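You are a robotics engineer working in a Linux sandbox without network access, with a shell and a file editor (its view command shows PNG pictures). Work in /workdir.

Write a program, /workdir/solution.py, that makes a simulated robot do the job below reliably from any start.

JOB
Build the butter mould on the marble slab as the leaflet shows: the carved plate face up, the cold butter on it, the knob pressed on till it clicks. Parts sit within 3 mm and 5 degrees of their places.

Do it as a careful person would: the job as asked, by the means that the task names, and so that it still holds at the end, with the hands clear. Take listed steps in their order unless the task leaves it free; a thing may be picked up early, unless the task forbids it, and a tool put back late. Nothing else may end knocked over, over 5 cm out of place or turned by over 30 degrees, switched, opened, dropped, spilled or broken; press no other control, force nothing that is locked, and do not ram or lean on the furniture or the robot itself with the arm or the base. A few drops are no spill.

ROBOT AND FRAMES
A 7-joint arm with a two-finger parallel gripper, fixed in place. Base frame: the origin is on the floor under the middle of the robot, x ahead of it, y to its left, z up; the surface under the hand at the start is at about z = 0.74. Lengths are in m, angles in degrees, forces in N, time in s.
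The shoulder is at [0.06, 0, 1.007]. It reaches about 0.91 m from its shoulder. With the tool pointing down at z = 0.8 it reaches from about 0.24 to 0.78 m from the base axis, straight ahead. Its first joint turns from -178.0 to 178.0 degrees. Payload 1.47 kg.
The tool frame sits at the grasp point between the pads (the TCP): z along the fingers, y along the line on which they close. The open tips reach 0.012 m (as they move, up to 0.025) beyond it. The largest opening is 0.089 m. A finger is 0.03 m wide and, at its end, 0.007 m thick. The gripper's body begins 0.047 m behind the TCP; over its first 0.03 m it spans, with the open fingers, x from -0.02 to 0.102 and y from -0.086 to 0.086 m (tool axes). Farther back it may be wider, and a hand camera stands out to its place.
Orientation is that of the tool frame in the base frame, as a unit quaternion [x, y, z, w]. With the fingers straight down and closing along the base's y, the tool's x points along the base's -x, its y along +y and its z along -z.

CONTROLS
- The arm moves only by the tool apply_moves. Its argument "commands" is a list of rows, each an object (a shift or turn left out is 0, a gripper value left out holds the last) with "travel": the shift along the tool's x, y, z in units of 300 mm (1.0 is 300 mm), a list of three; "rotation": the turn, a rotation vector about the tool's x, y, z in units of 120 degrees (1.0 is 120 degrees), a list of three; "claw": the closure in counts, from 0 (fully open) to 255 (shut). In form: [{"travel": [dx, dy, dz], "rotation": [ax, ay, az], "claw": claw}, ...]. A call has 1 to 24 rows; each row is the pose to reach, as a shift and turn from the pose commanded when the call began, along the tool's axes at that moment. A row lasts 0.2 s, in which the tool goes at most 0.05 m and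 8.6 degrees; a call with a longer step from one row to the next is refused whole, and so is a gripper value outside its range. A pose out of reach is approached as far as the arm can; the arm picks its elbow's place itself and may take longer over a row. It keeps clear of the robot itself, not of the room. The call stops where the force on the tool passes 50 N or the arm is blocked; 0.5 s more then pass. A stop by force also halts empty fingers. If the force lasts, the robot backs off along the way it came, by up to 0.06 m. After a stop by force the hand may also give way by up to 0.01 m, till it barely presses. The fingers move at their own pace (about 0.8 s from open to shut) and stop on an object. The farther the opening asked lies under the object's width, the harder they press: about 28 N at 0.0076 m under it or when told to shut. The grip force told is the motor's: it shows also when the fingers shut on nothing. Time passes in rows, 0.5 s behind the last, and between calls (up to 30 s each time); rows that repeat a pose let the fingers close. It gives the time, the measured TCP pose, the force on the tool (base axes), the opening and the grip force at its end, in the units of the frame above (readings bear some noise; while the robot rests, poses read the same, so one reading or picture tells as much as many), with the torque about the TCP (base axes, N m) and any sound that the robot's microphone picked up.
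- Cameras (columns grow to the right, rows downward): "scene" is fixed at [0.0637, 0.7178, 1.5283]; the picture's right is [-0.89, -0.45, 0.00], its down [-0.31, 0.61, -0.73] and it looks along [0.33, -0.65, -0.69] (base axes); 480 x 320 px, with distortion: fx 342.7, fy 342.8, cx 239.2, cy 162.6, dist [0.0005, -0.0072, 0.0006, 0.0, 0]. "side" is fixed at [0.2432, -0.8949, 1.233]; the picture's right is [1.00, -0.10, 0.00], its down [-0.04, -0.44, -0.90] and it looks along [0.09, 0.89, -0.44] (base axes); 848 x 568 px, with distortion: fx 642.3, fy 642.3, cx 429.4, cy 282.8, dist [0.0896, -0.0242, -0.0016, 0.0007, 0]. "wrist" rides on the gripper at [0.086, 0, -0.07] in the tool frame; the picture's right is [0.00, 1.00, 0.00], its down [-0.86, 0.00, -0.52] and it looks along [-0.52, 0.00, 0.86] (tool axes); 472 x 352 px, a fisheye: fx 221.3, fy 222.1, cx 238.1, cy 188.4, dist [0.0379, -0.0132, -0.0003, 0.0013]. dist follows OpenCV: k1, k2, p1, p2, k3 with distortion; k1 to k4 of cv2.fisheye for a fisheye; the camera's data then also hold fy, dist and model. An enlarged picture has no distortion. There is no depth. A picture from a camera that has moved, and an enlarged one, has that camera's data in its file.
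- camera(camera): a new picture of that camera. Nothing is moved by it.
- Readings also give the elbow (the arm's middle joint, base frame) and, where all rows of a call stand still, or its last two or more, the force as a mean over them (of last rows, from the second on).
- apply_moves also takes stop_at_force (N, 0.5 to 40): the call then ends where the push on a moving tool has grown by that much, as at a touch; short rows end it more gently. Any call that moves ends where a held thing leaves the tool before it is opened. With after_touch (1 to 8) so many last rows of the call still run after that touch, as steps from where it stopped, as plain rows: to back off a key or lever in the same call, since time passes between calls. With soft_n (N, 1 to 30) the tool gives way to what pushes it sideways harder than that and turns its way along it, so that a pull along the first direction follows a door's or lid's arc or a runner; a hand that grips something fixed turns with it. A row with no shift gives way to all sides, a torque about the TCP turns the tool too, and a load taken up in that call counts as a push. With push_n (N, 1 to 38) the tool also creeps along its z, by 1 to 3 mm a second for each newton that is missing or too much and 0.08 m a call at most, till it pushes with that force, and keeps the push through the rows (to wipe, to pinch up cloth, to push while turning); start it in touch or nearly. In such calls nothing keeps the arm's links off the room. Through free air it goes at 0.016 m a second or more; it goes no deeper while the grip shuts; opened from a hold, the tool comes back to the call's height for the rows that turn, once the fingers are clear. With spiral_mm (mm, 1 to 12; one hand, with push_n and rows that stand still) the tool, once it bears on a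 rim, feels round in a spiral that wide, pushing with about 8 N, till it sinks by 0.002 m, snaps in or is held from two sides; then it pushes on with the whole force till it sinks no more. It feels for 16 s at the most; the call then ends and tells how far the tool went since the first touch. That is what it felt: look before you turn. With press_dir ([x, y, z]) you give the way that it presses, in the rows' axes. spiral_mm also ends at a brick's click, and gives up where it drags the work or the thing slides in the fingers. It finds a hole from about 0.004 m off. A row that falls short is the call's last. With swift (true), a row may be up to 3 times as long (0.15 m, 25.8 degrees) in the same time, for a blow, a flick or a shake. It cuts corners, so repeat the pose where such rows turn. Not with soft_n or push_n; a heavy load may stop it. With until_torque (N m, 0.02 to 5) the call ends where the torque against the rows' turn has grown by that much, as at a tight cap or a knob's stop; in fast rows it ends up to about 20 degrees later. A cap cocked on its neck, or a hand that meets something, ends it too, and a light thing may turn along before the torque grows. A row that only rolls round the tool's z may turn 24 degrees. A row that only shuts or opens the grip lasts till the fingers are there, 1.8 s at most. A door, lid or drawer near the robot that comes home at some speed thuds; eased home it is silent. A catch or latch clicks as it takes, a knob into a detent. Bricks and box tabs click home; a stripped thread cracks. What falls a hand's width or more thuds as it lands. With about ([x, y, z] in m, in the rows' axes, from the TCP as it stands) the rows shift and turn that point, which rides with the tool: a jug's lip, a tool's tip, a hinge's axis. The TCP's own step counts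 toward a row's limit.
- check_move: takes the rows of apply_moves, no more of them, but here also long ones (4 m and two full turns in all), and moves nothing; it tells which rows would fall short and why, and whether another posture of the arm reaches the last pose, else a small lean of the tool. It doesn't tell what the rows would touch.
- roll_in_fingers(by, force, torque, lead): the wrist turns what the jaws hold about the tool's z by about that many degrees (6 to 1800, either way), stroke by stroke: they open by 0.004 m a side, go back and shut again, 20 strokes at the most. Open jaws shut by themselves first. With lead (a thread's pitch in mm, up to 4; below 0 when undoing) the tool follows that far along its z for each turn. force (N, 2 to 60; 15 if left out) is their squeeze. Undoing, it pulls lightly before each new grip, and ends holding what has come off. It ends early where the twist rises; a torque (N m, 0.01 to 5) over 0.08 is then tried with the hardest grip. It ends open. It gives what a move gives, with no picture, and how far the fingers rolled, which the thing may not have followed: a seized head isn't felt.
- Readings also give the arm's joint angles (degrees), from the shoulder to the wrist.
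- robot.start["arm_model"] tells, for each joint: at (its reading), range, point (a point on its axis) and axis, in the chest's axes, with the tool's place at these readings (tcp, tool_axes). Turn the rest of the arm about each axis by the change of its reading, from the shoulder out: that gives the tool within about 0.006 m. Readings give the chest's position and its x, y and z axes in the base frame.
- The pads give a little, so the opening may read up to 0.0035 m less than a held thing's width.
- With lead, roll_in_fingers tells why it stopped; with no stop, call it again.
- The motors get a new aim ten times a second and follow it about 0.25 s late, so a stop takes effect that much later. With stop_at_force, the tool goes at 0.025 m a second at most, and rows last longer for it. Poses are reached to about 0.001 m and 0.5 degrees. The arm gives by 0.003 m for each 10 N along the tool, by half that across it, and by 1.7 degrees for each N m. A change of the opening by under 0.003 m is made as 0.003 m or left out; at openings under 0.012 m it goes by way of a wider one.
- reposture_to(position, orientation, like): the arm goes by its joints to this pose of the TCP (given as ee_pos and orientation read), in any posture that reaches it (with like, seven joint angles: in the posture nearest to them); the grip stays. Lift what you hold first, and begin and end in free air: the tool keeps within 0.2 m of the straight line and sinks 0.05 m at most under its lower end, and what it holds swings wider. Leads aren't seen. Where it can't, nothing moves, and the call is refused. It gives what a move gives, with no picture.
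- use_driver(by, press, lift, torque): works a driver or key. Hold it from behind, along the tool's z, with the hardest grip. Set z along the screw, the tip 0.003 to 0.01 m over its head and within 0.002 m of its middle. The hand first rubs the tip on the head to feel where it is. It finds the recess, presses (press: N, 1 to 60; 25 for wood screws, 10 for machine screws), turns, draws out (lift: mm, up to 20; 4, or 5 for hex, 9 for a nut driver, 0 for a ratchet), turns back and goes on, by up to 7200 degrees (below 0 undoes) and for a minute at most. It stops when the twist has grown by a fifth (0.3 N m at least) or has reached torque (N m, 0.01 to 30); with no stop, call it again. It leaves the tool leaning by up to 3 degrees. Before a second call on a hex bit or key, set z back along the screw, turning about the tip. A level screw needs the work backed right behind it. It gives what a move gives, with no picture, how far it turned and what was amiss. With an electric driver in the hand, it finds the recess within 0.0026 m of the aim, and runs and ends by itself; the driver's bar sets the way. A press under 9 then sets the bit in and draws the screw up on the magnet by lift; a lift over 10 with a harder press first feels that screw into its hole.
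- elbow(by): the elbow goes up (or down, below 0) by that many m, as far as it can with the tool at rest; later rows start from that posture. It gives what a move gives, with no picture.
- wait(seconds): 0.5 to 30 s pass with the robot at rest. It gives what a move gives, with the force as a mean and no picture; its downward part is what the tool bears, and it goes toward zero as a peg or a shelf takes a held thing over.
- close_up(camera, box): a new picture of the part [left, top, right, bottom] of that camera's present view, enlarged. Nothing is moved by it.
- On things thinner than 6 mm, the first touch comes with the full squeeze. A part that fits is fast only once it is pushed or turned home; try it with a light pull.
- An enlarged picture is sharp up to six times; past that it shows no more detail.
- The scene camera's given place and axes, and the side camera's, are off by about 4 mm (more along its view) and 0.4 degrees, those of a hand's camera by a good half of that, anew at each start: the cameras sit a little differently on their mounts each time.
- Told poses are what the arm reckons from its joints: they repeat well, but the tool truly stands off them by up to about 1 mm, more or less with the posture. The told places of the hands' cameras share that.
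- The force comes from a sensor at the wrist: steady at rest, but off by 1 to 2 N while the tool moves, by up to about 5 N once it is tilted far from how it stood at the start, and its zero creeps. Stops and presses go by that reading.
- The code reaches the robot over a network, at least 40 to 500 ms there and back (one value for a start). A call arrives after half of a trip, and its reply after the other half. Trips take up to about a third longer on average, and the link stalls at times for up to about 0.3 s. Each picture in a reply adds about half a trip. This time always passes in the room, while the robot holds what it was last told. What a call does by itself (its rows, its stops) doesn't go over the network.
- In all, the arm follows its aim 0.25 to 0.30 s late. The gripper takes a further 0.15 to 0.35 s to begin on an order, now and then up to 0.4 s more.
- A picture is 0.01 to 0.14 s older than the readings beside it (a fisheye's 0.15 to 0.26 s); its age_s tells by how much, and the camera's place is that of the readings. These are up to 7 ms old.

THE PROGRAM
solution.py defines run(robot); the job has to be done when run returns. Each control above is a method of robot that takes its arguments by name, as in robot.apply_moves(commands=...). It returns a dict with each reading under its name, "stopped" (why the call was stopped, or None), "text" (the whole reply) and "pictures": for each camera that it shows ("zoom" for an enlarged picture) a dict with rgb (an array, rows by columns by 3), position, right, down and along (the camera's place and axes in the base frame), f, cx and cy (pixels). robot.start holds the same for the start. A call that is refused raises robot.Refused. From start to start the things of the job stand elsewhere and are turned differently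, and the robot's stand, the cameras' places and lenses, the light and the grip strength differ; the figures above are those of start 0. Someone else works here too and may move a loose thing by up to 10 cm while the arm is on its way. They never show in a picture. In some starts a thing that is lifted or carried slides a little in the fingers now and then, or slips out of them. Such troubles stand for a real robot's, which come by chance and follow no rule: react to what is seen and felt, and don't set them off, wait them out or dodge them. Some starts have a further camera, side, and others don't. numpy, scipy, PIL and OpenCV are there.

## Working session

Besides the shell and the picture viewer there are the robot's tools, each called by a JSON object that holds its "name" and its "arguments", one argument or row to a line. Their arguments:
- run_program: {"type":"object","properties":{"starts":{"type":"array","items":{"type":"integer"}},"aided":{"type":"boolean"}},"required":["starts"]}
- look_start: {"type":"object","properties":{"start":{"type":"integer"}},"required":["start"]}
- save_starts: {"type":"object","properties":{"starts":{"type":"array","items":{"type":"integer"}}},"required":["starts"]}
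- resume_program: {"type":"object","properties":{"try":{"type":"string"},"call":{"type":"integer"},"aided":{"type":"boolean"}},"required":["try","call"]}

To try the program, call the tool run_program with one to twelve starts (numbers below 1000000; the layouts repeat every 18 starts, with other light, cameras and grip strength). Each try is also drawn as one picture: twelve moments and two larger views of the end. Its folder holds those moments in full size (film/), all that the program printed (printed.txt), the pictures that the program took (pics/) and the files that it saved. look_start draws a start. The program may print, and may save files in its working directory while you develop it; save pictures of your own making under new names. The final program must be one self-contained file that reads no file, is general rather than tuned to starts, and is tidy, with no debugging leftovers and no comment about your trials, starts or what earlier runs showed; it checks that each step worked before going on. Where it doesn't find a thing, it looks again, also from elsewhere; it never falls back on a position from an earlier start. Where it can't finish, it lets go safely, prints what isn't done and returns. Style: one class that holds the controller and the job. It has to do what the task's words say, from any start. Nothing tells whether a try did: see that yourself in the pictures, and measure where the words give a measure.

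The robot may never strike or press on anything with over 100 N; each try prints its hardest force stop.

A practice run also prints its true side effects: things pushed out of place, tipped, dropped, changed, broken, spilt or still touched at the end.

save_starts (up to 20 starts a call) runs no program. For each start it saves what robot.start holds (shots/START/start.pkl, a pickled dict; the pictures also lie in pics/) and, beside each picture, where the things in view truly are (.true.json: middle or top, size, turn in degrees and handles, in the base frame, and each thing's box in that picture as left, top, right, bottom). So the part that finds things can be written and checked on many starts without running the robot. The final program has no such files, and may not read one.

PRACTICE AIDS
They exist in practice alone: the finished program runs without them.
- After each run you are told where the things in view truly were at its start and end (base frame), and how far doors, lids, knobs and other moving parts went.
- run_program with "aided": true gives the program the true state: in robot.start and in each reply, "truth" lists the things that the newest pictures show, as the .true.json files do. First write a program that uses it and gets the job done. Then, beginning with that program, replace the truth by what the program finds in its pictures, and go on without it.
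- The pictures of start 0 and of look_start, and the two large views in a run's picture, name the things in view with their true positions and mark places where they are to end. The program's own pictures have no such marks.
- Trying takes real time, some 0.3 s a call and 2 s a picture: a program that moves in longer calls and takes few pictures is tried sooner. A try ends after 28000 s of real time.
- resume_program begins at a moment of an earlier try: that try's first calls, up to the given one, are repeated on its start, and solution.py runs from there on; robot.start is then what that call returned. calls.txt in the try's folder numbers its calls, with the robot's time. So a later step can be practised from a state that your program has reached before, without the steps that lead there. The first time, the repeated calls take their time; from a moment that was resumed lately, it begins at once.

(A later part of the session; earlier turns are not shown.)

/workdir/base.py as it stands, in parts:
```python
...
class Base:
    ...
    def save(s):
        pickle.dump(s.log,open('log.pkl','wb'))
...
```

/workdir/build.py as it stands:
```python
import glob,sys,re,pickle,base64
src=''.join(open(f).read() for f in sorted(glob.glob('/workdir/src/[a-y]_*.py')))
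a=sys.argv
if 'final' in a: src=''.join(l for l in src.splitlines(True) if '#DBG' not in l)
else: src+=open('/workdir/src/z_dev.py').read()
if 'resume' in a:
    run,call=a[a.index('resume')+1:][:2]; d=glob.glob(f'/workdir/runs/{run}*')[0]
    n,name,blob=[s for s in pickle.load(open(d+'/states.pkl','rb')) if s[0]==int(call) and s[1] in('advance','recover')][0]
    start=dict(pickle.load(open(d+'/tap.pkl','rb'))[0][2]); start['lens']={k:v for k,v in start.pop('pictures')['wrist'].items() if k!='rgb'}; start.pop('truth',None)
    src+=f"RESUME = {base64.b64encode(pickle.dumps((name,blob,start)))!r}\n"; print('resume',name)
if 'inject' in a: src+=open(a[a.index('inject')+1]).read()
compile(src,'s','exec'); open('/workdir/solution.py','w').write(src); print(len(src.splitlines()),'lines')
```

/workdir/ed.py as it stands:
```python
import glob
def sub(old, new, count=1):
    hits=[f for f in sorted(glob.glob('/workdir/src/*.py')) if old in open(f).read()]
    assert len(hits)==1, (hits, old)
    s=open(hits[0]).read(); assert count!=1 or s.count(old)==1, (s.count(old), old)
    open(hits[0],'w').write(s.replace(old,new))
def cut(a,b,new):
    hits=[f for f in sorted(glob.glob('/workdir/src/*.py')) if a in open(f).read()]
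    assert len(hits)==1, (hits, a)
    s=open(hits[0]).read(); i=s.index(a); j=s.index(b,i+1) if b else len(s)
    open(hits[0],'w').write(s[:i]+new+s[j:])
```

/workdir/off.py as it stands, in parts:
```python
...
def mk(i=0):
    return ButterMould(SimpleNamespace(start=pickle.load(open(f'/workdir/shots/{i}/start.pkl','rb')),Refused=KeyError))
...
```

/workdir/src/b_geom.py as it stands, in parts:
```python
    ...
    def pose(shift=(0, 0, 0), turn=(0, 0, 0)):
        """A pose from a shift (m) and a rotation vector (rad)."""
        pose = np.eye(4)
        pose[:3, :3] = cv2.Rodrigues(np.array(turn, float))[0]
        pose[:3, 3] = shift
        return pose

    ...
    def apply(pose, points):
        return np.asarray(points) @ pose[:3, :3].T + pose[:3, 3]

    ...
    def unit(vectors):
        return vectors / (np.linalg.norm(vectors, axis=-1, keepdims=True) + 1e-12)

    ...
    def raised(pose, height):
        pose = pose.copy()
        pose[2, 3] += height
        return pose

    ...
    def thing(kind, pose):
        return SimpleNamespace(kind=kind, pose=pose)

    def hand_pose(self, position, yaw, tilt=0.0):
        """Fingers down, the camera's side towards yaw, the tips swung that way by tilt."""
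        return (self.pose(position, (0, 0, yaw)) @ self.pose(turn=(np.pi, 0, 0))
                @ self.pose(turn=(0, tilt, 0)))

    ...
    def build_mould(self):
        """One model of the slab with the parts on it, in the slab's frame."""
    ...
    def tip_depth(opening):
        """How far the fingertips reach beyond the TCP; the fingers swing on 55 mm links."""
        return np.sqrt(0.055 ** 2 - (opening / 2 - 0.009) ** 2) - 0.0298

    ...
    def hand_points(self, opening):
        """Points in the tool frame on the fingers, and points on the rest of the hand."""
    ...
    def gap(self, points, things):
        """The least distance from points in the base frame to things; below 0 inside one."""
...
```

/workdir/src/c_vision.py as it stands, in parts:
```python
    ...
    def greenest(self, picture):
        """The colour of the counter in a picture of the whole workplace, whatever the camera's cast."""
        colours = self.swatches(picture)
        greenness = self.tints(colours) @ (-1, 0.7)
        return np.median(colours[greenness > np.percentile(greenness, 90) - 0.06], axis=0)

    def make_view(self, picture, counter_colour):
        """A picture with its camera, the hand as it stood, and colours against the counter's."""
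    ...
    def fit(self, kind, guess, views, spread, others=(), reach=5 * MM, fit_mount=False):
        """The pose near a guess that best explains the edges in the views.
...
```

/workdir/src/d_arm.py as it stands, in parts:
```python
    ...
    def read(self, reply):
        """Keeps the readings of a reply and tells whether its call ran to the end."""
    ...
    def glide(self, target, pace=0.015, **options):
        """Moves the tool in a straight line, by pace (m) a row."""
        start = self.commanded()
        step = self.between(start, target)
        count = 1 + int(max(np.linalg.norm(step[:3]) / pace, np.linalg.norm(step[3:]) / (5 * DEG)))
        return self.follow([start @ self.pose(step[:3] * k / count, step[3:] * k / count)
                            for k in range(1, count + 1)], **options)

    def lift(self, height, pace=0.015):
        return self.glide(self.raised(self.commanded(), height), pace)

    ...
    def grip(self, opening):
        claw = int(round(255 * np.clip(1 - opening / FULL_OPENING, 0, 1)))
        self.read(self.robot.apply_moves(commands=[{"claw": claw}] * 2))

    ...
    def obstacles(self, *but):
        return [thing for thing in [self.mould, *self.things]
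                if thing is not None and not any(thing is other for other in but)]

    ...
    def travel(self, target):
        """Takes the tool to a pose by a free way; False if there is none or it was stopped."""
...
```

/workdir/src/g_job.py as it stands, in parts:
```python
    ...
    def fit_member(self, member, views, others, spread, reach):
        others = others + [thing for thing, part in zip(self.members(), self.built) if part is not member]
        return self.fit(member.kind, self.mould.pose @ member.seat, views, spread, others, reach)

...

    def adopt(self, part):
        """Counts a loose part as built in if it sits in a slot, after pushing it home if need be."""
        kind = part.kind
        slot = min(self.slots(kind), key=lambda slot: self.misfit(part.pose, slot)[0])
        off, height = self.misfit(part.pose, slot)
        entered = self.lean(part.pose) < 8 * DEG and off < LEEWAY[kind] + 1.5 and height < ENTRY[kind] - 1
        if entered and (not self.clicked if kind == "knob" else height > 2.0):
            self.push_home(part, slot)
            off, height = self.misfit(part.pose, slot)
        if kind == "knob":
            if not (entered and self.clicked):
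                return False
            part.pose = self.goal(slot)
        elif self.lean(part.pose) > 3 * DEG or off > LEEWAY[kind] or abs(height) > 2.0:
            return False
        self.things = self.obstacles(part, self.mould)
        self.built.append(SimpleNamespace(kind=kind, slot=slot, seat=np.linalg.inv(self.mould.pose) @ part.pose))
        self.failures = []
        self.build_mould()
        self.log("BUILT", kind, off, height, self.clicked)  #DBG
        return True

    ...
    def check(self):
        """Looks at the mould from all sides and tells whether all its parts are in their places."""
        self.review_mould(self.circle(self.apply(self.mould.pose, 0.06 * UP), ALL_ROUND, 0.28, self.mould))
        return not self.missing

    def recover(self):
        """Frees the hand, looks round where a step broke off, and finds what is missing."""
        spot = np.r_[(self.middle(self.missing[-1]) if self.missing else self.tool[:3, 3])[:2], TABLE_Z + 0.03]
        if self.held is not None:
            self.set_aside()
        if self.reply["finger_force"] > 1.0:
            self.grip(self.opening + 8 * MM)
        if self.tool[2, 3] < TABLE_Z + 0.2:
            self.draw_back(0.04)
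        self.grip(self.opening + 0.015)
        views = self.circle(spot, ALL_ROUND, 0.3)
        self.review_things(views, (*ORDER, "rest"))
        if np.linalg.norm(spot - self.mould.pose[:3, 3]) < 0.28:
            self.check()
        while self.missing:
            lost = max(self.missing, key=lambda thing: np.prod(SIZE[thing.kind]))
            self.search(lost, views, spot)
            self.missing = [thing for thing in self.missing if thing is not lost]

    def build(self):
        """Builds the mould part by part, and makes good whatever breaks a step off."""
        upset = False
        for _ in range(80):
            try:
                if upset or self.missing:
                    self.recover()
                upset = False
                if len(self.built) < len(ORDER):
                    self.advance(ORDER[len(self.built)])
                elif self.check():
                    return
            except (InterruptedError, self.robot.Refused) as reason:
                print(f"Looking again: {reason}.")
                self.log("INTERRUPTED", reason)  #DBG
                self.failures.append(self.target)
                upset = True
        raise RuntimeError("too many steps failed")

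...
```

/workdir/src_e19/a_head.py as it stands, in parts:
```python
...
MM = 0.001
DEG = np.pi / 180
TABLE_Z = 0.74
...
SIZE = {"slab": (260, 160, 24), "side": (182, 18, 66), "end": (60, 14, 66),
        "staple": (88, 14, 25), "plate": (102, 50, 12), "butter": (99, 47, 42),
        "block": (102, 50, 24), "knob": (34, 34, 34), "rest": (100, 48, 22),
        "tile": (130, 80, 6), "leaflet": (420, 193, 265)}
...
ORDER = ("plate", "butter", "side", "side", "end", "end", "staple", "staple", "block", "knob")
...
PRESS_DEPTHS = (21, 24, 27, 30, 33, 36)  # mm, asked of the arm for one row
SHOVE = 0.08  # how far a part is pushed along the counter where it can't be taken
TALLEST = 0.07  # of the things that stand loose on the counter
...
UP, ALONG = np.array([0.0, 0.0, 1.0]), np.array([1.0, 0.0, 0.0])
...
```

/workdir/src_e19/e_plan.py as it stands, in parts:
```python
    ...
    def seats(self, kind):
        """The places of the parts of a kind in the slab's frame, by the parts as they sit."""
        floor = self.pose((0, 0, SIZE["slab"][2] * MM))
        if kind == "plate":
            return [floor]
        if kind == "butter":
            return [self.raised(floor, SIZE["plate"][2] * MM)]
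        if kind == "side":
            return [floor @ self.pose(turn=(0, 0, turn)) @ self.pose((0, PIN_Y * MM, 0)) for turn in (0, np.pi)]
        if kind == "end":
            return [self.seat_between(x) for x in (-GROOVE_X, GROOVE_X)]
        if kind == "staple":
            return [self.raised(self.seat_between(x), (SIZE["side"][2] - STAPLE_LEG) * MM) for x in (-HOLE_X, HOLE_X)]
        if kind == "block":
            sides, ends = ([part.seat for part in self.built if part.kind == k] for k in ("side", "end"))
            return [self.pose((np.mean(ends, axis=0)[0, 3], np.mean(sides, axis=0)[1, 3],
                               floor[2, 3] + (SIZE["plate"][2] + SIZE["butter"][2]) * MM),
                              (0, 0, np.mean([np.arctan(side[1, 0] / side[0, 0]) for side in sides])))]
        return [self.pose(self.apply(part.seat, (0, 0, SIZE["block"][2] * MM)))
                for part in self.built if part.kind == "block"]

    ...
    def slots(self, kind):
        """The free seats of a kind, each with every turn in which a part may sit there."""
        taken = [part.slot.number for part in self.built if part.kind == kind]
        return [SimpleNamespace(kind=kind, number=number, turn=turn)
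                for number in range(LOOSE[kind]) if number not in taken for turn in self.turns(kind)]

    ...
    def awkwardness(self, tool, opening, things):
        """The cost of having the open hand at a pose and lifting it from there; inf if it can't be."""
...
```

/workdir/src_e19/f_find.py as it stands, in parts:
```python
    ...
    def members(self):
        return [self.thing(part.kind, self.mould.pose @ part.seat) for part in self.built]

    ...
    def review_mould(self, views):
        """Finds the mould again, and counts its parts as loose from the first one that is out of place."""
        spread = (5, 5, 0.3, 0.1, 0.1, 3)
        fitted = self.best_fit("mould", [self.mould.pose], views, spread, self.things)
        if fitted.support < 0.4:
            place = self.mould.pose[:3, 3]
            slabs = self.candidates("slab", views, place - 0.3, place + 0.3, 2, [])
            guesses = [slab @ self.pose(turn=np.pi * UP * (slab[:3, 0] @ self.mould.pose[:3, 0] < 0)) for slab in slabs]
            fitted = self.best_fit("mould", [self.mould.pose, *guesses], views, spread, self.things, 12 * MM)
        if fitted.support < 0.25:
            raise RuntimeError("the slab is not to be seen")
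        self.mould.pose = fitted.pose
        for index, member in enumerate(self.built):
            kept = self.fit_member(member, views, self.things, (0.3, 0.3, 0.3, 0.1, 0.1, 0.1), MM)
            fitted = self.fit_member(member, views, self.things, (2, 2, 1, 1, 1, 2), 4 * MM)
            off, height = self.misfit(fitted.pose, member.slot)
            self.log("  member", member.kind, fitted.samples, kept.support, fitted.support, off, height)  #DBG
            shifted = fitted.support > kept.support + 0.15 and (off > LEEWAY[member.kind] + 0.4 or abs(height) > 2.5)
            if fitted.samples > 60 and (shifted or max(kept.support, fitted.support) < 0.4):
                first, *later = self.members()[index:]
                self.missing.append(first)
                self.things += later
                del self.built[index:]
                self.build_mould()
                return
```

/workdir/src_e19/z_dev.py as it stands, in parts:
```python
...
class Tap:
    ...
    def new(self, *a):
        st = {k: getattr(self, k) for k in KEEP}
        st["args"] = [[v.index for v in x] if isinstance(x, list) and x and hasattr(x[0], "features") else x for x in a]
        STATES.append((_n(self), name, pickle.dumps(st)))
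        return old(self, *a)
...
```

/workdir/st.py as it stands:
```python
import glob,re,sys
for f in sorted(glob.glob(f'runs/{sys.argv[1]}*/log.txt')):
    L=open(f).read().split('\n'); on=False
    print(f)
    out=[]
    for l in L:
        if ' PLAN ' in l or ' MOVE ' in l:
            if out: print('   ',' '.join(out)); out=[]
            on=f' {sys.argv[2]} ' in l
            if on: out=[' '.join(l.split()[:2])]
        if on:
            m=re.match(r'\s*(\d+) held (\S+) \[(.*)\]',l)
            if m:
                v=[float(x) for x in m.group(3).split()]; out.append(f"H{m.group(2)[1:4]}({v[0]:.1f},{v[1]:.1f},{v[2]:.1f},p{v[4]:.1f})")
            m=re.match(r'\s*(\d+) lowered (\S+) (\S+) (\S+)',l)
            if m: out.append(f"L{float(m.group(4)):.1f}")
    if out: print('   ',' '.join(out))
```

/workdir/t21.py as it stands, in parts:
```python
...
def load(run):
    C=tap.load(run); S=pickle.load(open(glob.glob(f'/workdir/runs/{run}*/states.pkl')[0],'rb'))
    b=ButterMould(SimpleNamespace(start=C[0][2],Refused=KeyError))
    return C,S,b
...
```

```bash
cd /workdir && cat > t72.py <<'E'
from off import *
import json,sys
from PIL import Image
np.set_printoptions(precision=2,suppress=True,linewidth=190)
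def measure(run,x,y,yaw):
    b=mk(0); fs=sorted(glob.glob(f'runs/{run}/pics/*_zoom.json'))[-4:]; vs=[]
    w=sorted(glob.glob(f'runs/{run}/pics/000_wrist.png'))[0]; b.counter_colour=b.greenest({'rgb':np.array(Image.open(w).convert('RGB'))})
    for f in fs:
        p=json.load(open(f)); p['rgb']=np.array(Image.open(f[:-4]+'png').convert('RGB'))
        b.tool=b.make_view(p,b.counter_colour).told@np.linalg.inv(b.mount); b.opening=.05
        vs.append(b.make_view(p,b.counter_colour))
    b.build_mould(); b.mould=b.thing('mould',b.pose((x,y,TABLE_Z),(0,0,yaw*DEG)))
    for k in ORDER:
        s=b.slots(k)[0]; b.built.append(SimpleNamespace(kind=k,slot=s,seat=b.seats(k)[s.number]))
    b.build_mould()
    for reach in (5,4,2,2,2):
        b.mould.pose=b.fit('mould',b.mould.pose,vs,(5,5,.3,.1,.1,2),[],reach*MM,fit_mount=True).pose
        for m in b.built[2:]:
            m.seat=np.linalg.inv(b.mould.pose)@b.fit_member(m,vs,[],(2,2,.5,.5,.5,1),3*MM).pose
        b.build_mould()
    slab=b.fit('slab',b.mould.pose,vs,(2,2,.3,.1,.1,1),b.members(),2*MM)
    print(run,f'slab support {slab.support:.2f}',*[f"{t.kind} {(t.pose-slab.pose)[:2,3]*1000} {np.linalg.norm((t.pose-slab.pose)[:2,3])*1000:.1f}" for t in b.members()[-2:]])
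if __name__=='__main__':
    measure('043_start205',.434,.1,-20); measure('043_start200',.529,-.078,1); measure('043_start208',.591,-.147,-84); measure('043_start210',.409,.113,-120)
E
python3 t72.py
```

```text
043_start205 slab support 0.79 block [1.84 0.72] 2.0 knob [1.82 0.92] 2.0
043_start200 slab support 0.78 block [ 1.67 -0.04] 1.7 knob [1.75 0.04] 1.8
043_start208 slab support 0.80 block [ 0.58 -1.49] 1.6 knob [ 0.41 -1.3 ] 1.4
043_start210 slab support 0.92 block [-0.54 -0.41] 0.7 knob [-0.6  -0.34] 0.7
```

```bash
cd /workdir && cp -r src src_e20 && cat > e21.py <<'E'
from ed import *
sub('''SHOVE = 0.08 ''','''PRESS_DRIFT = 0.6 * MM  # how far the press takes the butter outward, as the arm gives
CENTRED = 1.6 * MM  # how far off the slab's middle the press may leave the block
SHOVE = 0.08 ''')
sub('''            return [self.raised(floor, SIZE["plate"][2] * MM)]
''','''            inward = self.unit((self.shoulder - self.mould.pose[:3, 3]) * (1, 1, 0)) @ self.mould.pose[:3, :3]
            return [floor @ self.pose(PRESS_DRIFT * inward + SIZE["plate"][2] * MM * UP)]
''')
sub('''                del self.built[index:]
                self.build_mould()
                return
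''','''                del self.built[index:]
                break
            if member.kind in ("block", "knob") and fitted.support > 0.6:  # the press shifts them
                member.seat = np.linalg.inv(self.mould.pose) @ fitted.pose
        self.build_mould()
''')
sub('''    def adopt(self, part):''','''    def centre_block(self, block):
        """Draws the block to the slab's middle, by closing the fingers on the knob from there."""
        width = SIZE["knob"][1] * MM
        x, y, _ = (block.pose - self.mould.pose)[:3, 3]
        tips = np.r_[self.mould.pose[:2, 3], block.pose[2, 3] + (SIZE["block"][2] + 14) * MM]
        tools = [self.hand_pose(tips + self.tip_depth(width) * UP, np.arctan2(y, x) + turn * DEG) for turn in (90, 270)]
        tool = min(tools, key=lambda tool: self.awkwardness(tool, width + 0.018, self.obstacles()))
        self.grip(width + 0.018)
        if not self.travel(self.raised(tool, 0.04)):
            raise InterruptedError("the way to the mould is not free")
        if self.glide(tool, 0.004, stop_at_force=4):
            self.grip(width + 6 * MM)
            self.grip(width - MM)
            self.log("pinched", self.opening / MM, self.reply["finger_force"], self.reply["contact_force"])  #DBG
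            self.grip(width + 0.018)
        self.lift(0.04, 0.008)

    def adopt(self, part):''')
sub('''    def recover(self):''','''    def finish(self):
        """Tells whether the whole mould is in order, after centring the block if the press has shifted it."""
        for tries_left in (3, 2, 1, 0):
            if not self.check():
                return False
            block = self.members()[ORDER.index("block")]
            off = np.linalg.norm((block.pose - self.mould.pose)[:2, 3])
            self.log("block off", (block.pose - self.mould.pose)[:2, 3] / MM, off / MM)  #DBG
            if off < (CENTRED if tries_left else 3 * MM):
                return True
            if tries_left:
                self.centre_block(block)
        raise RuntimeError("the block does not stay in the middle")

    def recover(self):''')
sub("elif self.check():","elif self.finish():")
E
python3 e21.py && cat > inj2.py <<'E'
CENTRED = 0.15 * MM
E
grep -n "BUILT knob" runs/041_start132/log.txt runs/040_start121/log.txt runs/040_start127/log.txt runs/039_start118/log.txt; python3 st.py 040_start121 knob | tail -3; python3 - <<'E'
import pickle
for r in ('040_start121','040_start127','039_start118'):
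    print(r,[(s[0],s[1]) for s in pickle.load(open(f'/workdir/runs/{r}/states.pkl','rb'))][-6:])
E
```

```text
runs/041_start132/log.txt:340: 567 BUILT knob 0.7 0.105 True
runs/040_start121/log.txt:183: 287 BUILT knob 0.0417 -0.216 True
runs/040_start127/log.txt:205: 326 BUILT knob 0.357 0.317 True
runs/039_start118/log.txt:204: 313 BUILT knob 0.57 0.142 True
runs/040_start121/log.txt
    255 PLAN H.84(-0.6,0.2,-0.5,p-0.5) H.86(0.2,-0.1,0.4,p-0.3) L0.7
040_start121 [(232, 'review_things'), (255, 'advance'), (255, 'advance'), (257, 'review_things'), (278, 'advance'), (295, 'review_mould')]
040_start127 [(270, 'advance'), (292, 'advance'), (292, 'advance'), (294, 'review_things'), (316, 'advance'), (334, 'review_mould')]
039_start118 [(257, 'review_things'), (280, 'advance'), (280, 'advance'), (282, 'review_things'), (304, 'advance'), (322, 'review_mould')]
```

```bash
cd /workdir && python3 build.py resume 040_start121 278 inject inj2.py
```

```text
resume advance
2034 lines
```

{"name": "resume_program", "arguments": {
  "try": "040_start121",
  "call": 278,
  "aided": true
}}

```text
start 121: the program ran to its end; ended at 614 s after 64 calls; force stops 0; side effects: none; picture: runs/044_start121/film.png
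truly, at the start (base frame, m): marble slab middle [0.544, 0.106, 0.761], turned -166.0 degrees; grooved side middle [0.55, 0.393, 0.773], turned -52.0 degrees; end board middle [0.653, 0.308, 0.773], turned -127.0 degrees; brass staple middle [0.591, -0.065, 0.752], turned 110.0 degrees; grooved side middle [0.43, 0.325, 0.773], turned -68.0 degrees; end board middle [0.683, 0.253, 0.773], turned -84.0 degrees; brass staple middle [0.632, -0.259, 0.752], turned 1.0 degrees; carved plate middle [0.437, -0.126, 0.746], turned 168.0 degrees; cold butter middle [0.447, -0.282, 0.767], turned -12.0 degrees; pressing block middle [0.701, -0.198, 0.756], turned 86.0 degrees; wooden knob middle [0.582, -0.169, 0.757], turned -141.0 degrees
truly, at the end (base frame, m): marble slab middle [0.544, 0.106, 0.761], turned -166.0 degrees; grooved side middle [0.536, 0.14, 0.797], turned 14.0 degrees; end board middle [0.488, 0.09, 0.797], turned -165.0 degrees; brass staple middle [0.62, 0.125, 0.826], turned -166.0 degrees; grooved side middle [0.553, 0.072, 0.797], turned -166.0 degrees; end board middle [0.602, 0.121, 0.797], turned -166.0 degrees; brass staple middle [0.469, 0.086, 0.826], turned 14.0 degrees; carved plate middle [0.544, 0.106, 0.77], turned -166.0 degrees; cold butter middle [0.545, 0.105, 0.797], turned 14.0 degrees; pressing block middle [0.544, 0.106, 0.834], turned -165.0 degrees; wooden knob middle [0.544, 0.106, 0.859], turned -96.0 degrees; leaflet middle [0.913, 0.052, 0.873], turned -89.0 degrees
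The butter mould is built.
```

```bash
cd /workdir && grep -v -E "elbow|member (plate|butter|side|end|staple)" runs/044_start121/log.txt; python3 build.py resume 040_start127 316 inject inj2.py
```

```text
   4 stopped stopped in row 5: the force on the tool changed by [0.5452, 0.1061, 0.9016] [0.2, 0.4, 0.0]
   5 pressed 21 True
   5 pushed
   9 mould 0.75 [0.09 0.29 -0.20 -0.02 -0.01 -0.08]
   9 inspect knob 0.812 [-0.19 0.29 0.11 -0.02 0.06 -0.05]
   9 BUILT knob 0.287 0.106 True
  17   member block 356 0.782 0.904 0.69 0.339
  17   member knob 224 0.892 0.899 0.0664 0.541
  17 block off [0.09 0.27] 0.29
  22 pinched 33.7 0.7 [0.4, 0.0, 0.1]
  32   member block 370 0.88 0.895 0.561 0.104
  32   member knob 224 0.913 0.922 0.148 0.683
  32 block off [-0.19 -0.09] 0.211
  38 pinched 33.7 0.1 [0.6, 0.2, -0.1]
  48   member block 367 0.896 0.901 0.492 -0.0199
  48   member knob 224 0.903 0.905 0.11 0.699
  48 block off [-0.03 -0.23] 0.234
  54 pinched 33.7 0.4 [0.9, 0.1, -0.1]
  64   member block 371 0.881 0.882 0.553 -0.0659
  64   member knob 224 0.887 0.889 0.15 0.659
  64 block off [0.17 -0.09] 0.193
cpu 7
resume advance
2034 lines
```

{"name": "resume_program", "arguments": {
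  "try": "040_start127",
  "call": 316,
  "aided": true
}}

```text
start 127: the program ran to its end; ended at 726 s after 53 calls; force stops 0; side effects: none; picture: runs/045_start127/film.png
truly, at the start (base frame, m): marble slab middle [0.253, 0.358, 0.761], turned 126.0 degrees; grooved side middle [0.009, 0.518, 0.773], turned -60.0 degrees; end board middle [0.118, 0.72, 0.773], turned -6.0 degrees; brass staple middle [0.41, 0.435, 0.752], turned 176.0 degrees; grooved side middle [0.231, 0.617, 0.773], turned -137.0 degrees; end board middle [0.089, 0.644, 0.773], turned -58.0 degrees; brass staple middle [0.661, 0.308, 0.752], turned 57.0 degrees; carved plate middle [0.382, 0.118, 0.746], turned 142.0 degrees; cold butter middle [0.553, 0.098, 0.767], turned -150.0 degrees; pressing block middle [0.34, 0.573, 0.756], turned 114.0 degrees; wooden knob middle [0.512, 0.388, 0.757], turned -157.0 degrees; leaflet middle [0.437, 0.715, 0.873], turned -45.0 degrees
truly, at the end (base frame, m): marble slab middle [0.253, 0.358, 0.761], turned 126.0 degrees; grooved side middle [0.282, 0.379, 0.797], turned -54.0 degrees; end board middle [0.288, 0.31, 0.797], turned -54.0 degrees; brass staple middle [0.299, 0.295, 0.826], turned 126.0 degrees; grooved side middle [0.225, 0.337, 0.797], turned 126.0 degrees; end board middle [0.218, 0.405, 0.797], turned -54.0 degrees; brass staple middle [0.207, 0.421, 0.826], turned 126.0 degrees; carved plate middle [0.253, 0.358, 0.77], turned 126.0 degrees; cold butter middle [0.254, 0.359, 0.797], turned -54.0 degrees; pressing block middle [0.253, 0.359, 0.834], turned 126.0 degrees; wooden knob middle [0.253, 0.359, 0.859], turned -151.0 degrees
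The butter mould is built.
```

```bash
cd /workdir && grep -v -E "elbow|member (plate|butter|side|end|staple)" runs/045_start127/log.txt
```

```text
   5 stopped stopped in row 7: the force on the tool changed by [0.2533, 0.3578, 0.9018] [0.2, -0.3, 0.0]
   6 pressed 21 True
   6 pushed
  10 mould 0.773 [-0.75 0.05 -0.86 -0.06 -0.02 0.35]
  10 inspect knob 0.813 [0.46 -0.25 0.84 0.11 -0.18 -0.06]
  10 BUILT knob 0.464 0.835 True
  18   member block 390 0.764 0.902 1.13 0.0855
  18   member knob 222 0.742 0.918 0.192 0.706
  18 block off [-0.97 -1.30] 1.62
  25 pinched 33.6 1.2 [0.2, 0.0, -0.6]
  35   member block 410 0.86 0.917 0.316 0.124
  35   member knob 223 0.732 0.935 0.197 0.54
  35 block off [-0.17 -0.42] 0.453
  42 pinched 33.6 0.6 [0.2, 0.1, -0.3]
  53   member block 397 0.897 0.903 0.552 0.0789
  53   member knob 224 0.895 0.907 0.168 0.544
  53 block off [0.06 -0.06] 0.0909
cpu 6
```

View /workdir/runs/043_start209/film.png

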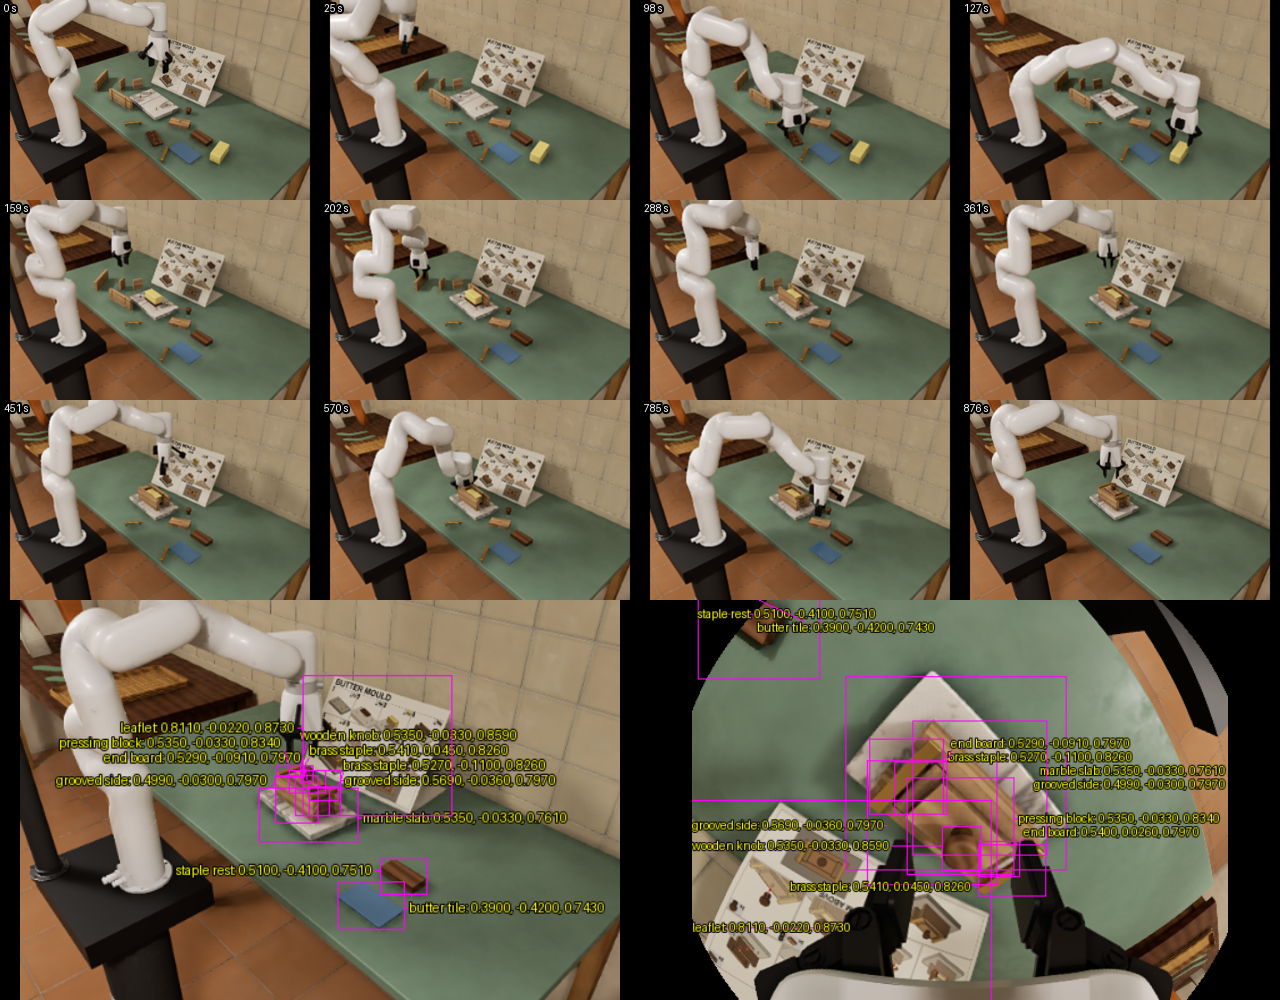

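```bash
cd /workdir && python3 build.py
```

```text
2032 lines
```

{"name": "run_program", "arguments": {
  "starts": [209],
  "aided": true
}}

```text
start 209: the program ran to its end; ended at 478 s after 300 calls; force stops 0; side effects: none; picture: runs/046_start209/film.png
truly, at the start (base frame, m): marble slab middle [0.535, -0.033, 0.761], turned 85.0 degrees; grooved side middle [0.404, 0.099, 0.773], turned -85.0 degrees; end board middle [0.512, 0.239, 0.773], turned -60.0 degrees; brass staple middle [0.303, -0.38, 0.752], turned 121.0 degrees; grooved side middle [0.444, 0.367, 0.773], turned -143.0 degrees; end board middle [0.586, 0.177, 0.773], turned -104.0 degrees; brass staple middle [0.334, -0.112, 0.752], turned 57.0 degrees; carved plate middle [0.347, -0.261, 0.746], turned 70.0 degrees; cold butter middle [0.487, -0.533, 0.761], turned 14.0 degrees; pressing block middle [0.514, -0.263, 0.756], turned -61.0 degrees; wooden knob middle [0.621, -0.22, 0.757], turned -105.0 degrees; staple rest middle [0.51, -0.41, 0.751], turned -90.0 degrees; butter tile middle [0.39, -0.42, 0.743], turned -90.0 degrees; leaflet middle [0.811, -0.022, 0.873], turned -85.0 degrees
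truly, at the end (base frame, m): marble slab middle [0.535, -0.033, 0.761], turned 85.0 degrees; grooved side middle [0.569, -0.036, 0.797], turned -95.0 degrees; end board middle [0.529, -0.091, 0.797], turned -94.0 degrees; brass staple middle [0.527, -0.11, 0.826], turned 85.0 degrees; grooved side middle [0.499, -0.03, 0.797], turned 85.0 degrees; end board middle [0.539, 0.026, 0.797], turned -95.0 degrees; brass staple middle [0.541, 0.045, 0.826], turned 86.0 degrees; carved plate middle [0.534, -0.033, 0.77], turned 85.0 degrees; cold butter middle [0.535, -0.033, 0.797], turned 85.0 degrees; pressing block middle [0.535, -0.033, 0.834], turned -95.0 degrees; wooden knob middle [0.535, -0.033, 0.859], turned -80.0 degrees; leaflet middle [0.811, -0.022, 0.873], turned -85.0 degrees; staple rest middle [0.51, -0.41, 0.751], turned -90.0 degrees; butter tile middle [0.39, -0.42, 0.743], turned -90.0 degrees
The butter mould is built.
```

```bash
cd /workdir && awk '$2>280 && $2<640' runs/043_start209/calls.txt | awk '{printf "%s:%s:%s ", $1,int($2),substr($4,1,3)}'; echo; ls runs/043_start209/pics | grep png | awk -F_ '$1>170 && $1<440' | tr '\n' ' '
```

```text
164:287:app 165:287:clo 166:291:app 167:291:clo 168:295:app 169:295:clo 170:299:app 171:299:clo 172:301:app 173:306:app 174:307:app 175:307:clo 176:309:app 177:309:clo 178:310:app 179:312:app 180:313:app 181:315:app 182:315:cam 183:317:app 184:321:app 185:321:cam 186:321:clo 187:323:app 188:325:app 189:329:app 190:330:app 191:332:app 192:332:cam 193:332:clo 194:336:app 195:336:cam 196:338:app 197:341:app 198:341:clo 199:342:app 200:342:clo 201:344:app 202:346:app 203:348:app 204:349:app 205:349:cam 206:351:app 207:352:app 208:354:app 209:356:app 210:360:app 211:360:cam 212:364:app 213:364:cam 214:368:app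 215:368:cam 216:372:app 217:372:cam 218:374:app 219:375:clo 220:378:app 221:379:clo 222:382:app 223:383:clo 224:386:app 225:387:clo 226:395:app 227:395:clo 228:399:app 229:399:clo 230:403:app 231:404:elb 232:404:clo 233:408:app 234:409:elb 235:409:clo 236:413:app 237:417:app 238:417:clo 239:419:app 240:419:clo 241:420:app 242:423:app 243:425:app 244:426:app 245:431:app 246:432:elb 247:432:cam 248:436:app 249:436:cam 250:440:app 251:440:cam 252:444:app 253:444:cam 254:447:app 255:447:clo 256:451:app 257:451:clo 258:455:app 259:455:clo 260:458:app 261:459:clo 262:468:app 263:468:clo 264:472:app 265:472:clo 266:476:app 267:476:clo 268:480:app 269:480:clo 270:483:app 271:488:app 272:491:app 273:491:clo 274:493:app 275:493:clo 276:494:app 277:497:app 278:499:app 279:501:app 280:505:app 281:505:cam 282:509:app 283:509:cam 284:513:app 285:513:cam 286:517:app 287:517:cam 288:520:app 289:520:clo 290:523:app 291:524:clo 292:527:app 293:528:clo 294:531:app 295:532:clo 296:540:app 297:540:clo 298:544:app 299:544:clo 300:548:app 301:548:clo 302:552:app 303:552:clo 304:556:app 305:560:app 306:564:app 307:564:clo 308:566:app 309:566:clo 310:567:app 311:570:app 312:572:app 313:573:app 314:578:app 315:578:cam 316:582:app 317:582:cam 318:586:app 319:586:cam 320:590:app 321:590:cam 322:592:app 323:592:clo 324:596:app 325:596:clo 326:600:app 327:600:clo 328:604:app 329:604:clo 330:612:app 331:612:clo 332:616:app 333:616:clo 334:620:app 335:620:clo 336:624:app 337:624:clo 338:628:app 339:632:app 340:636:app 341:636:clo 342:638:app 343:638:clo 344:639:app 
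175_wrist.png 177_wrist.png 179_wrist.png 181_wrist.png 184_zoom.png 186_zoom.png 188_zoom.png 190_zoom.png 193_zoom.png 195_zoom.png 197_zoom.png 199_zoom.png 204_zoom.png 206_zoom.png 211_wrist.png 214_wrist.png 215_zoom.png 222_wrist.png 223_zoom.png 225_wrist.png 229_zoom.png 231_zoom.png 236_wrist.png 243_wrist.png 245_wrist.png 247_wrist.png 249_wrist.png 251_zoom.png 253_zoom.png 256_zoom.png 258_zoom.png 260_zoom.png 262_zoom.png 266_zoom.png 269_zoom.png 272_zoom.png 274_zoom.png 282_wrist.png 284_wrist.png 286_wrist.png 288_wrist.png 290_zoom.png 293_zoom.png 295_zoom.png 297_zoom.png 299_zoom.png 301_zoom.png 304_zoom.png 306_zoom.png 310_zoom.png 312_zoom.png 319_wrist.png 321_wrist.png 323_wrist.png 325_wrist.png 327_zoom.png 329_zoom.png 331_zoom.png 333_zoom.png 336_zoom.png 338_zoom.png 340_zoom.png 342_zoom.png 346_zoom.png 348_zoom.png 355_wrist.png 357_wrist.png 359_wrist.png 361_wrist.png 363_zoom.png 365_zoom.png 367_zoom.png 370_zoom.png 372_zoom.png 374_zoom.png 376_zoom.png 378_zoom.png 383_zoom.png 385_zoom.png 390_wrist.png 393_wrist.png 394_zoom.png 399_zoom.png 403_zoom.png 406_zoom.png 411_wrist.png 415_wrist.png 416_zoom.png 422_wrist.png 423_zoom.png 425_wrist.png 429_zoom.png 431_zoom.png 436_wrist.png 
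```

```bash
cd /workdir && python3 - <<'E'
from PIL import Image, ImageDraw
import glob
ids=[229,231,251,253,256,258,272,274,290,293,295,297,310,312,327,329,346,348,363,365,383,385,390,394]
W,H=320,260; im=Image.new('RGB',(W*6,H*4))
for k,i in enumerate(ids):
    p=Image.open(glob.glob(f'runs/043_start209/pics/{i}_*.png')[0]).convert('RGB'); p.thumbnail((W,H)); ImageDraw.Draw(p).text((3,3),str(i),fill='red'); im.paste(p,(W*(k%6),H*(k//6)))
im.save('v/a.png')
E
```

```text
(no output)
```

View /workdir/v/a.png

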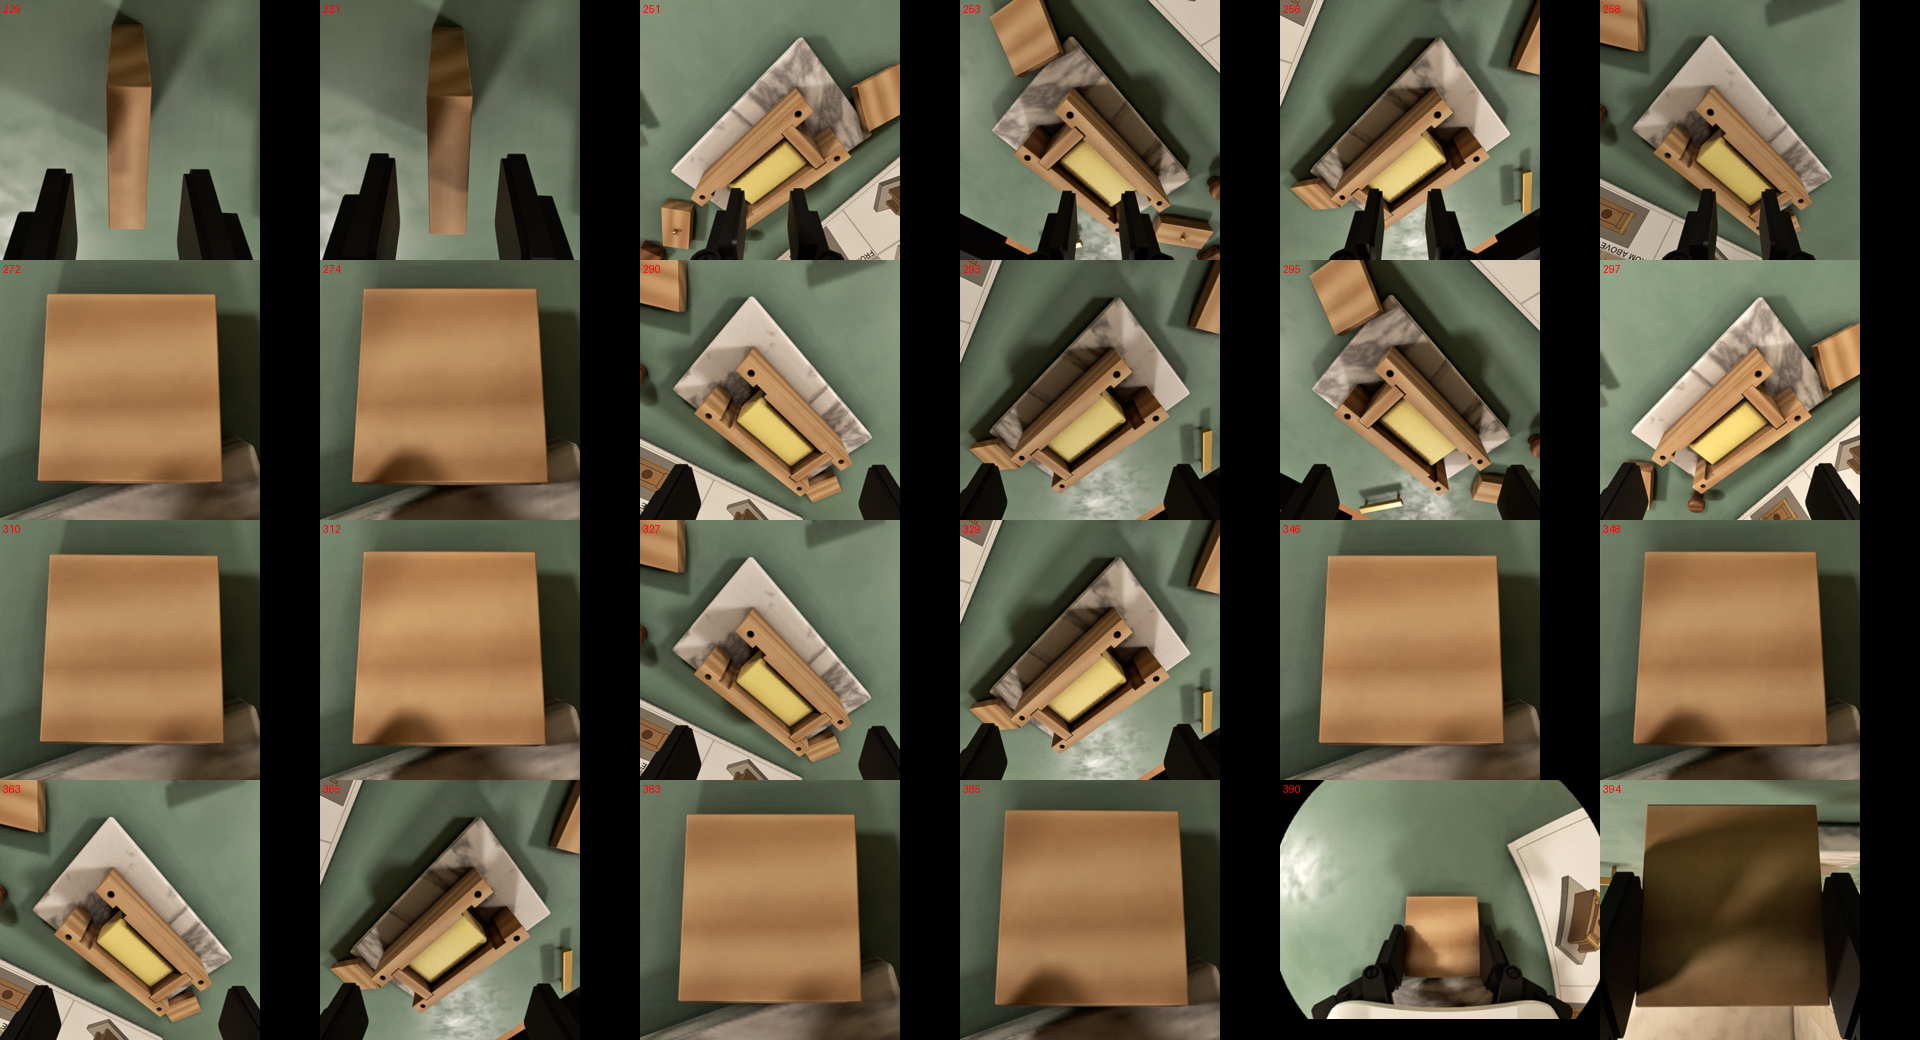

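```bash
cd /workdir && cat > solution.py <<'E'
import pickle
from PIL import Image
def run(robot):
    print(robot.start["text"])
    out=[robot.start]
    for c,box in (("wrist",None),("scene",None)):
        r=robot.camera(camera=c); out.append(r)
    print([t for t in r.get("truth",[]) if 'end' in t['name'] or 'slab' in t['name']])
    pickle.dump(out,open("probe.pkl","wb"))
E
```

```text
(no output)
```

{"name": "resume_program", "arguments": {
  "try": "043_start209",
  "call": 242,
  "aided": true
}}

```text
start 209: the program ran to its end; ended at 424 s after 2 calls; force stops 0; side effects: none; picture: runs/047_start209/film.png
truly, at the start (base frame, m): marble slab middle [0.535, -0.033, 0.761], turned 85.0 degrees; grooved side middle [0.404, 0.099, 0.773], turned -85.0 degrees; end board middle [0.512, 0.239, 0.773], turned -60.0 degrees; brass staple middle [0.303, -0.38, 0.752], turned 121.0 degrees; grooved side middle [0.444, 0.367, 0.773], turned -143.0 degrees; end board middle [0.586, 0.177, 0.773], turned -104.0 degrees; brass staple middle [0.334, -0.112, 0.752], turned 57.0 degrees; carved plate middle [0.347, -0.261, 0.746], turned 70.0 degrees; cold butter middle [0.487, -0.533, 0.761], turned 14.0 degrees; pressing block middle [0.514, -0.263, 0.756], turned -61.0 degrees; wooden knob middle [0.621, -0.22, 0.757], turned -105.0 degrees; staple rest middle [0.51, -0.41, 0.751], turned -90.0 degrees; butter tile middle [0.39, -0.42, 0.743], turned -90.0 degrees; leaflet middle [0.811, -0.022, 0.873], turned -85.0 degrees
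truly, at the end (base frame, m): marble slab middle [0.535, -0.033, 0.761], turned 85.0 degrees; grooved side middle [0.569, -0.036, 0.797], turned -95.0 degrees; end board middle [0.539, 0.026, 0.797], turned -95.0 degrees; brass staple middle [0.303, -0.38, 0.752], turned 121.0 degrees; grooved side middle [0.499, -0.03, 0.797], turned 85.0 degrees; end board middle [0.594, 0.125, 0.76], turned -95.0 degrees; brass staple middle [0.334, -0.112, 0.752], turned 57.0 degrees; carved plate middle [0.534, -0.033, 0.77], turned 85.0 degrees; cold butter middle [0.536, -0.033, 0.797], turned 85.0 degrees; pressing block middle [0.514, -0.263, 0.756], turned -61.0 degrees; wooden knob middle [0.621, -0.22, 0.757], turned -105.0 degrees; leaflet middle [0.811, -0.022, 0.873], turned -85.0 degrees
t: 423.4
ee_pos: [0.5841, 0.113, 0.7858]
orientation: [0.8, 0.539, 0.247, -0.094]
contact_force: [-0.4, 0.4, 0.0]
wrist_torque: [-0.05, -0.06, -0.06]
width: 0.0781
finger_force: 0.0
joint angles: [-29.7, 27.8, 39.8, 129.5, 35.2, 10.4, -98.0]
elbow: [0.226, -0.056, 1.2471]
joints allow a turn about the tool's z of: [290.0, -150.0]
chest position: [-0.0001, -0.0001, 1.0071]
chest axes: [[1.0, 0.0, 0.0], [0.0, 1.0, 0.0], [0.0, 0.0, 1.0]]
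stopped in row 10: the force on the tool changed by as much as was asked; the commanded pose now lies on the row's line, as far along as the tool got
[{'name': 'marble slab', 'centre': [0.535, -0.033, 0.761], 'size': [0.26, 0.16, 0.042], 'yaw': 85.0, 'tilt': 0, 'foot_top_z': [0.74, 0.782]}, {'name': 'end board', 'centre': [0.539, 0.026, 0.797], 'size': [0.014, 0.06, 0.066], 'yaw': -95.0, 'tilt': 0, 'foot_top_z': [0.764, 0.83]}, {'name': 'end board', 'centre': [0.594, 0.125, 0.76], 'size': [0.014, 0.06, 0.066], 'yaw': -95.0, 'tilt': 72, 'foot_top_z': [0.74, 0.78]}]
```

```bash
cd /workdir && cat > t73.py <<'E'
from off import *
np.set_printoptions(precision=1,suppress=True,linewidth=190)
o=pickle.load(open('runs/047_start209/probe.pkl','rb')); b=mk(0); b.read(o[0])
b.build_mould(); b.mould=b.thing('mould',b.pose((.535,-.033,TABLE_Z),(0,0,85*DEG)))
for k in ORDER[:4]:
    s=b.slots(k)[0]; b.built.append(SimpleNamespace(kind=k,slot=s,seat=b.seats(k)[s.number]))
b.build_mould()
print('tool z',b.tool[:3,2]*100,'x',b.tool[:3,0]*100,'y',b.tool[:3,1]*100, 'tip',b.tip_depth(b.opening)*1000)
for name,P in zip(('fingers','body'),b.hand_points(b.opening)):
    W=b.apply(b.tool,P)
    for t in [b.thing('slab',b.mould.pose)]+b.members()[2:]:
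        g=np.array([b.gap(w[None],[t]) for w in W]); i=g.argmin(); print(name,t.kind,round(g[i]*1000,1),P[i]*1000,W[i]*1000)
    print(name,'table',(W[:,2].min()-TABLE_Z)*1000)
cv2.imwrite('v/a.png',np.hstack([cv2.resize(o[1]['pictures']['wrist']['rgb'],(944,704)),cv2.resize(o[2]['pictures']['scene']['rgb'],(1056,704))])[...,::-1])
E
python3 t73.py
```

```text
tool z [ 29.4  41.7 -86. ] x [29.7 81.6 49.6] y [ 90.9 -40.2  11.6] tip 16.265144089647652
fingers slab 4.8 [-15.5  39.   16.3] [619.7  91.5 768.6]
fingers side 41.1 [-17.  -39.  -39.7] [532.   98.3 807. ]
fingers side 20.7 [-17.   39.  -39.7] [602.8  66.9 816. ]
fingers table 18.64093379160725
body slab 38.4 [-20.  -81.  -39.7] [492.9 112.7 800.6]
body side 2.8 [-42.  -41.3 -77. ] [511.4  63.3 826.4]
body side 3.6 [-42.   20.7 -77. ] [567.8  38.4 833.6]
body table 60.64957662832904
```

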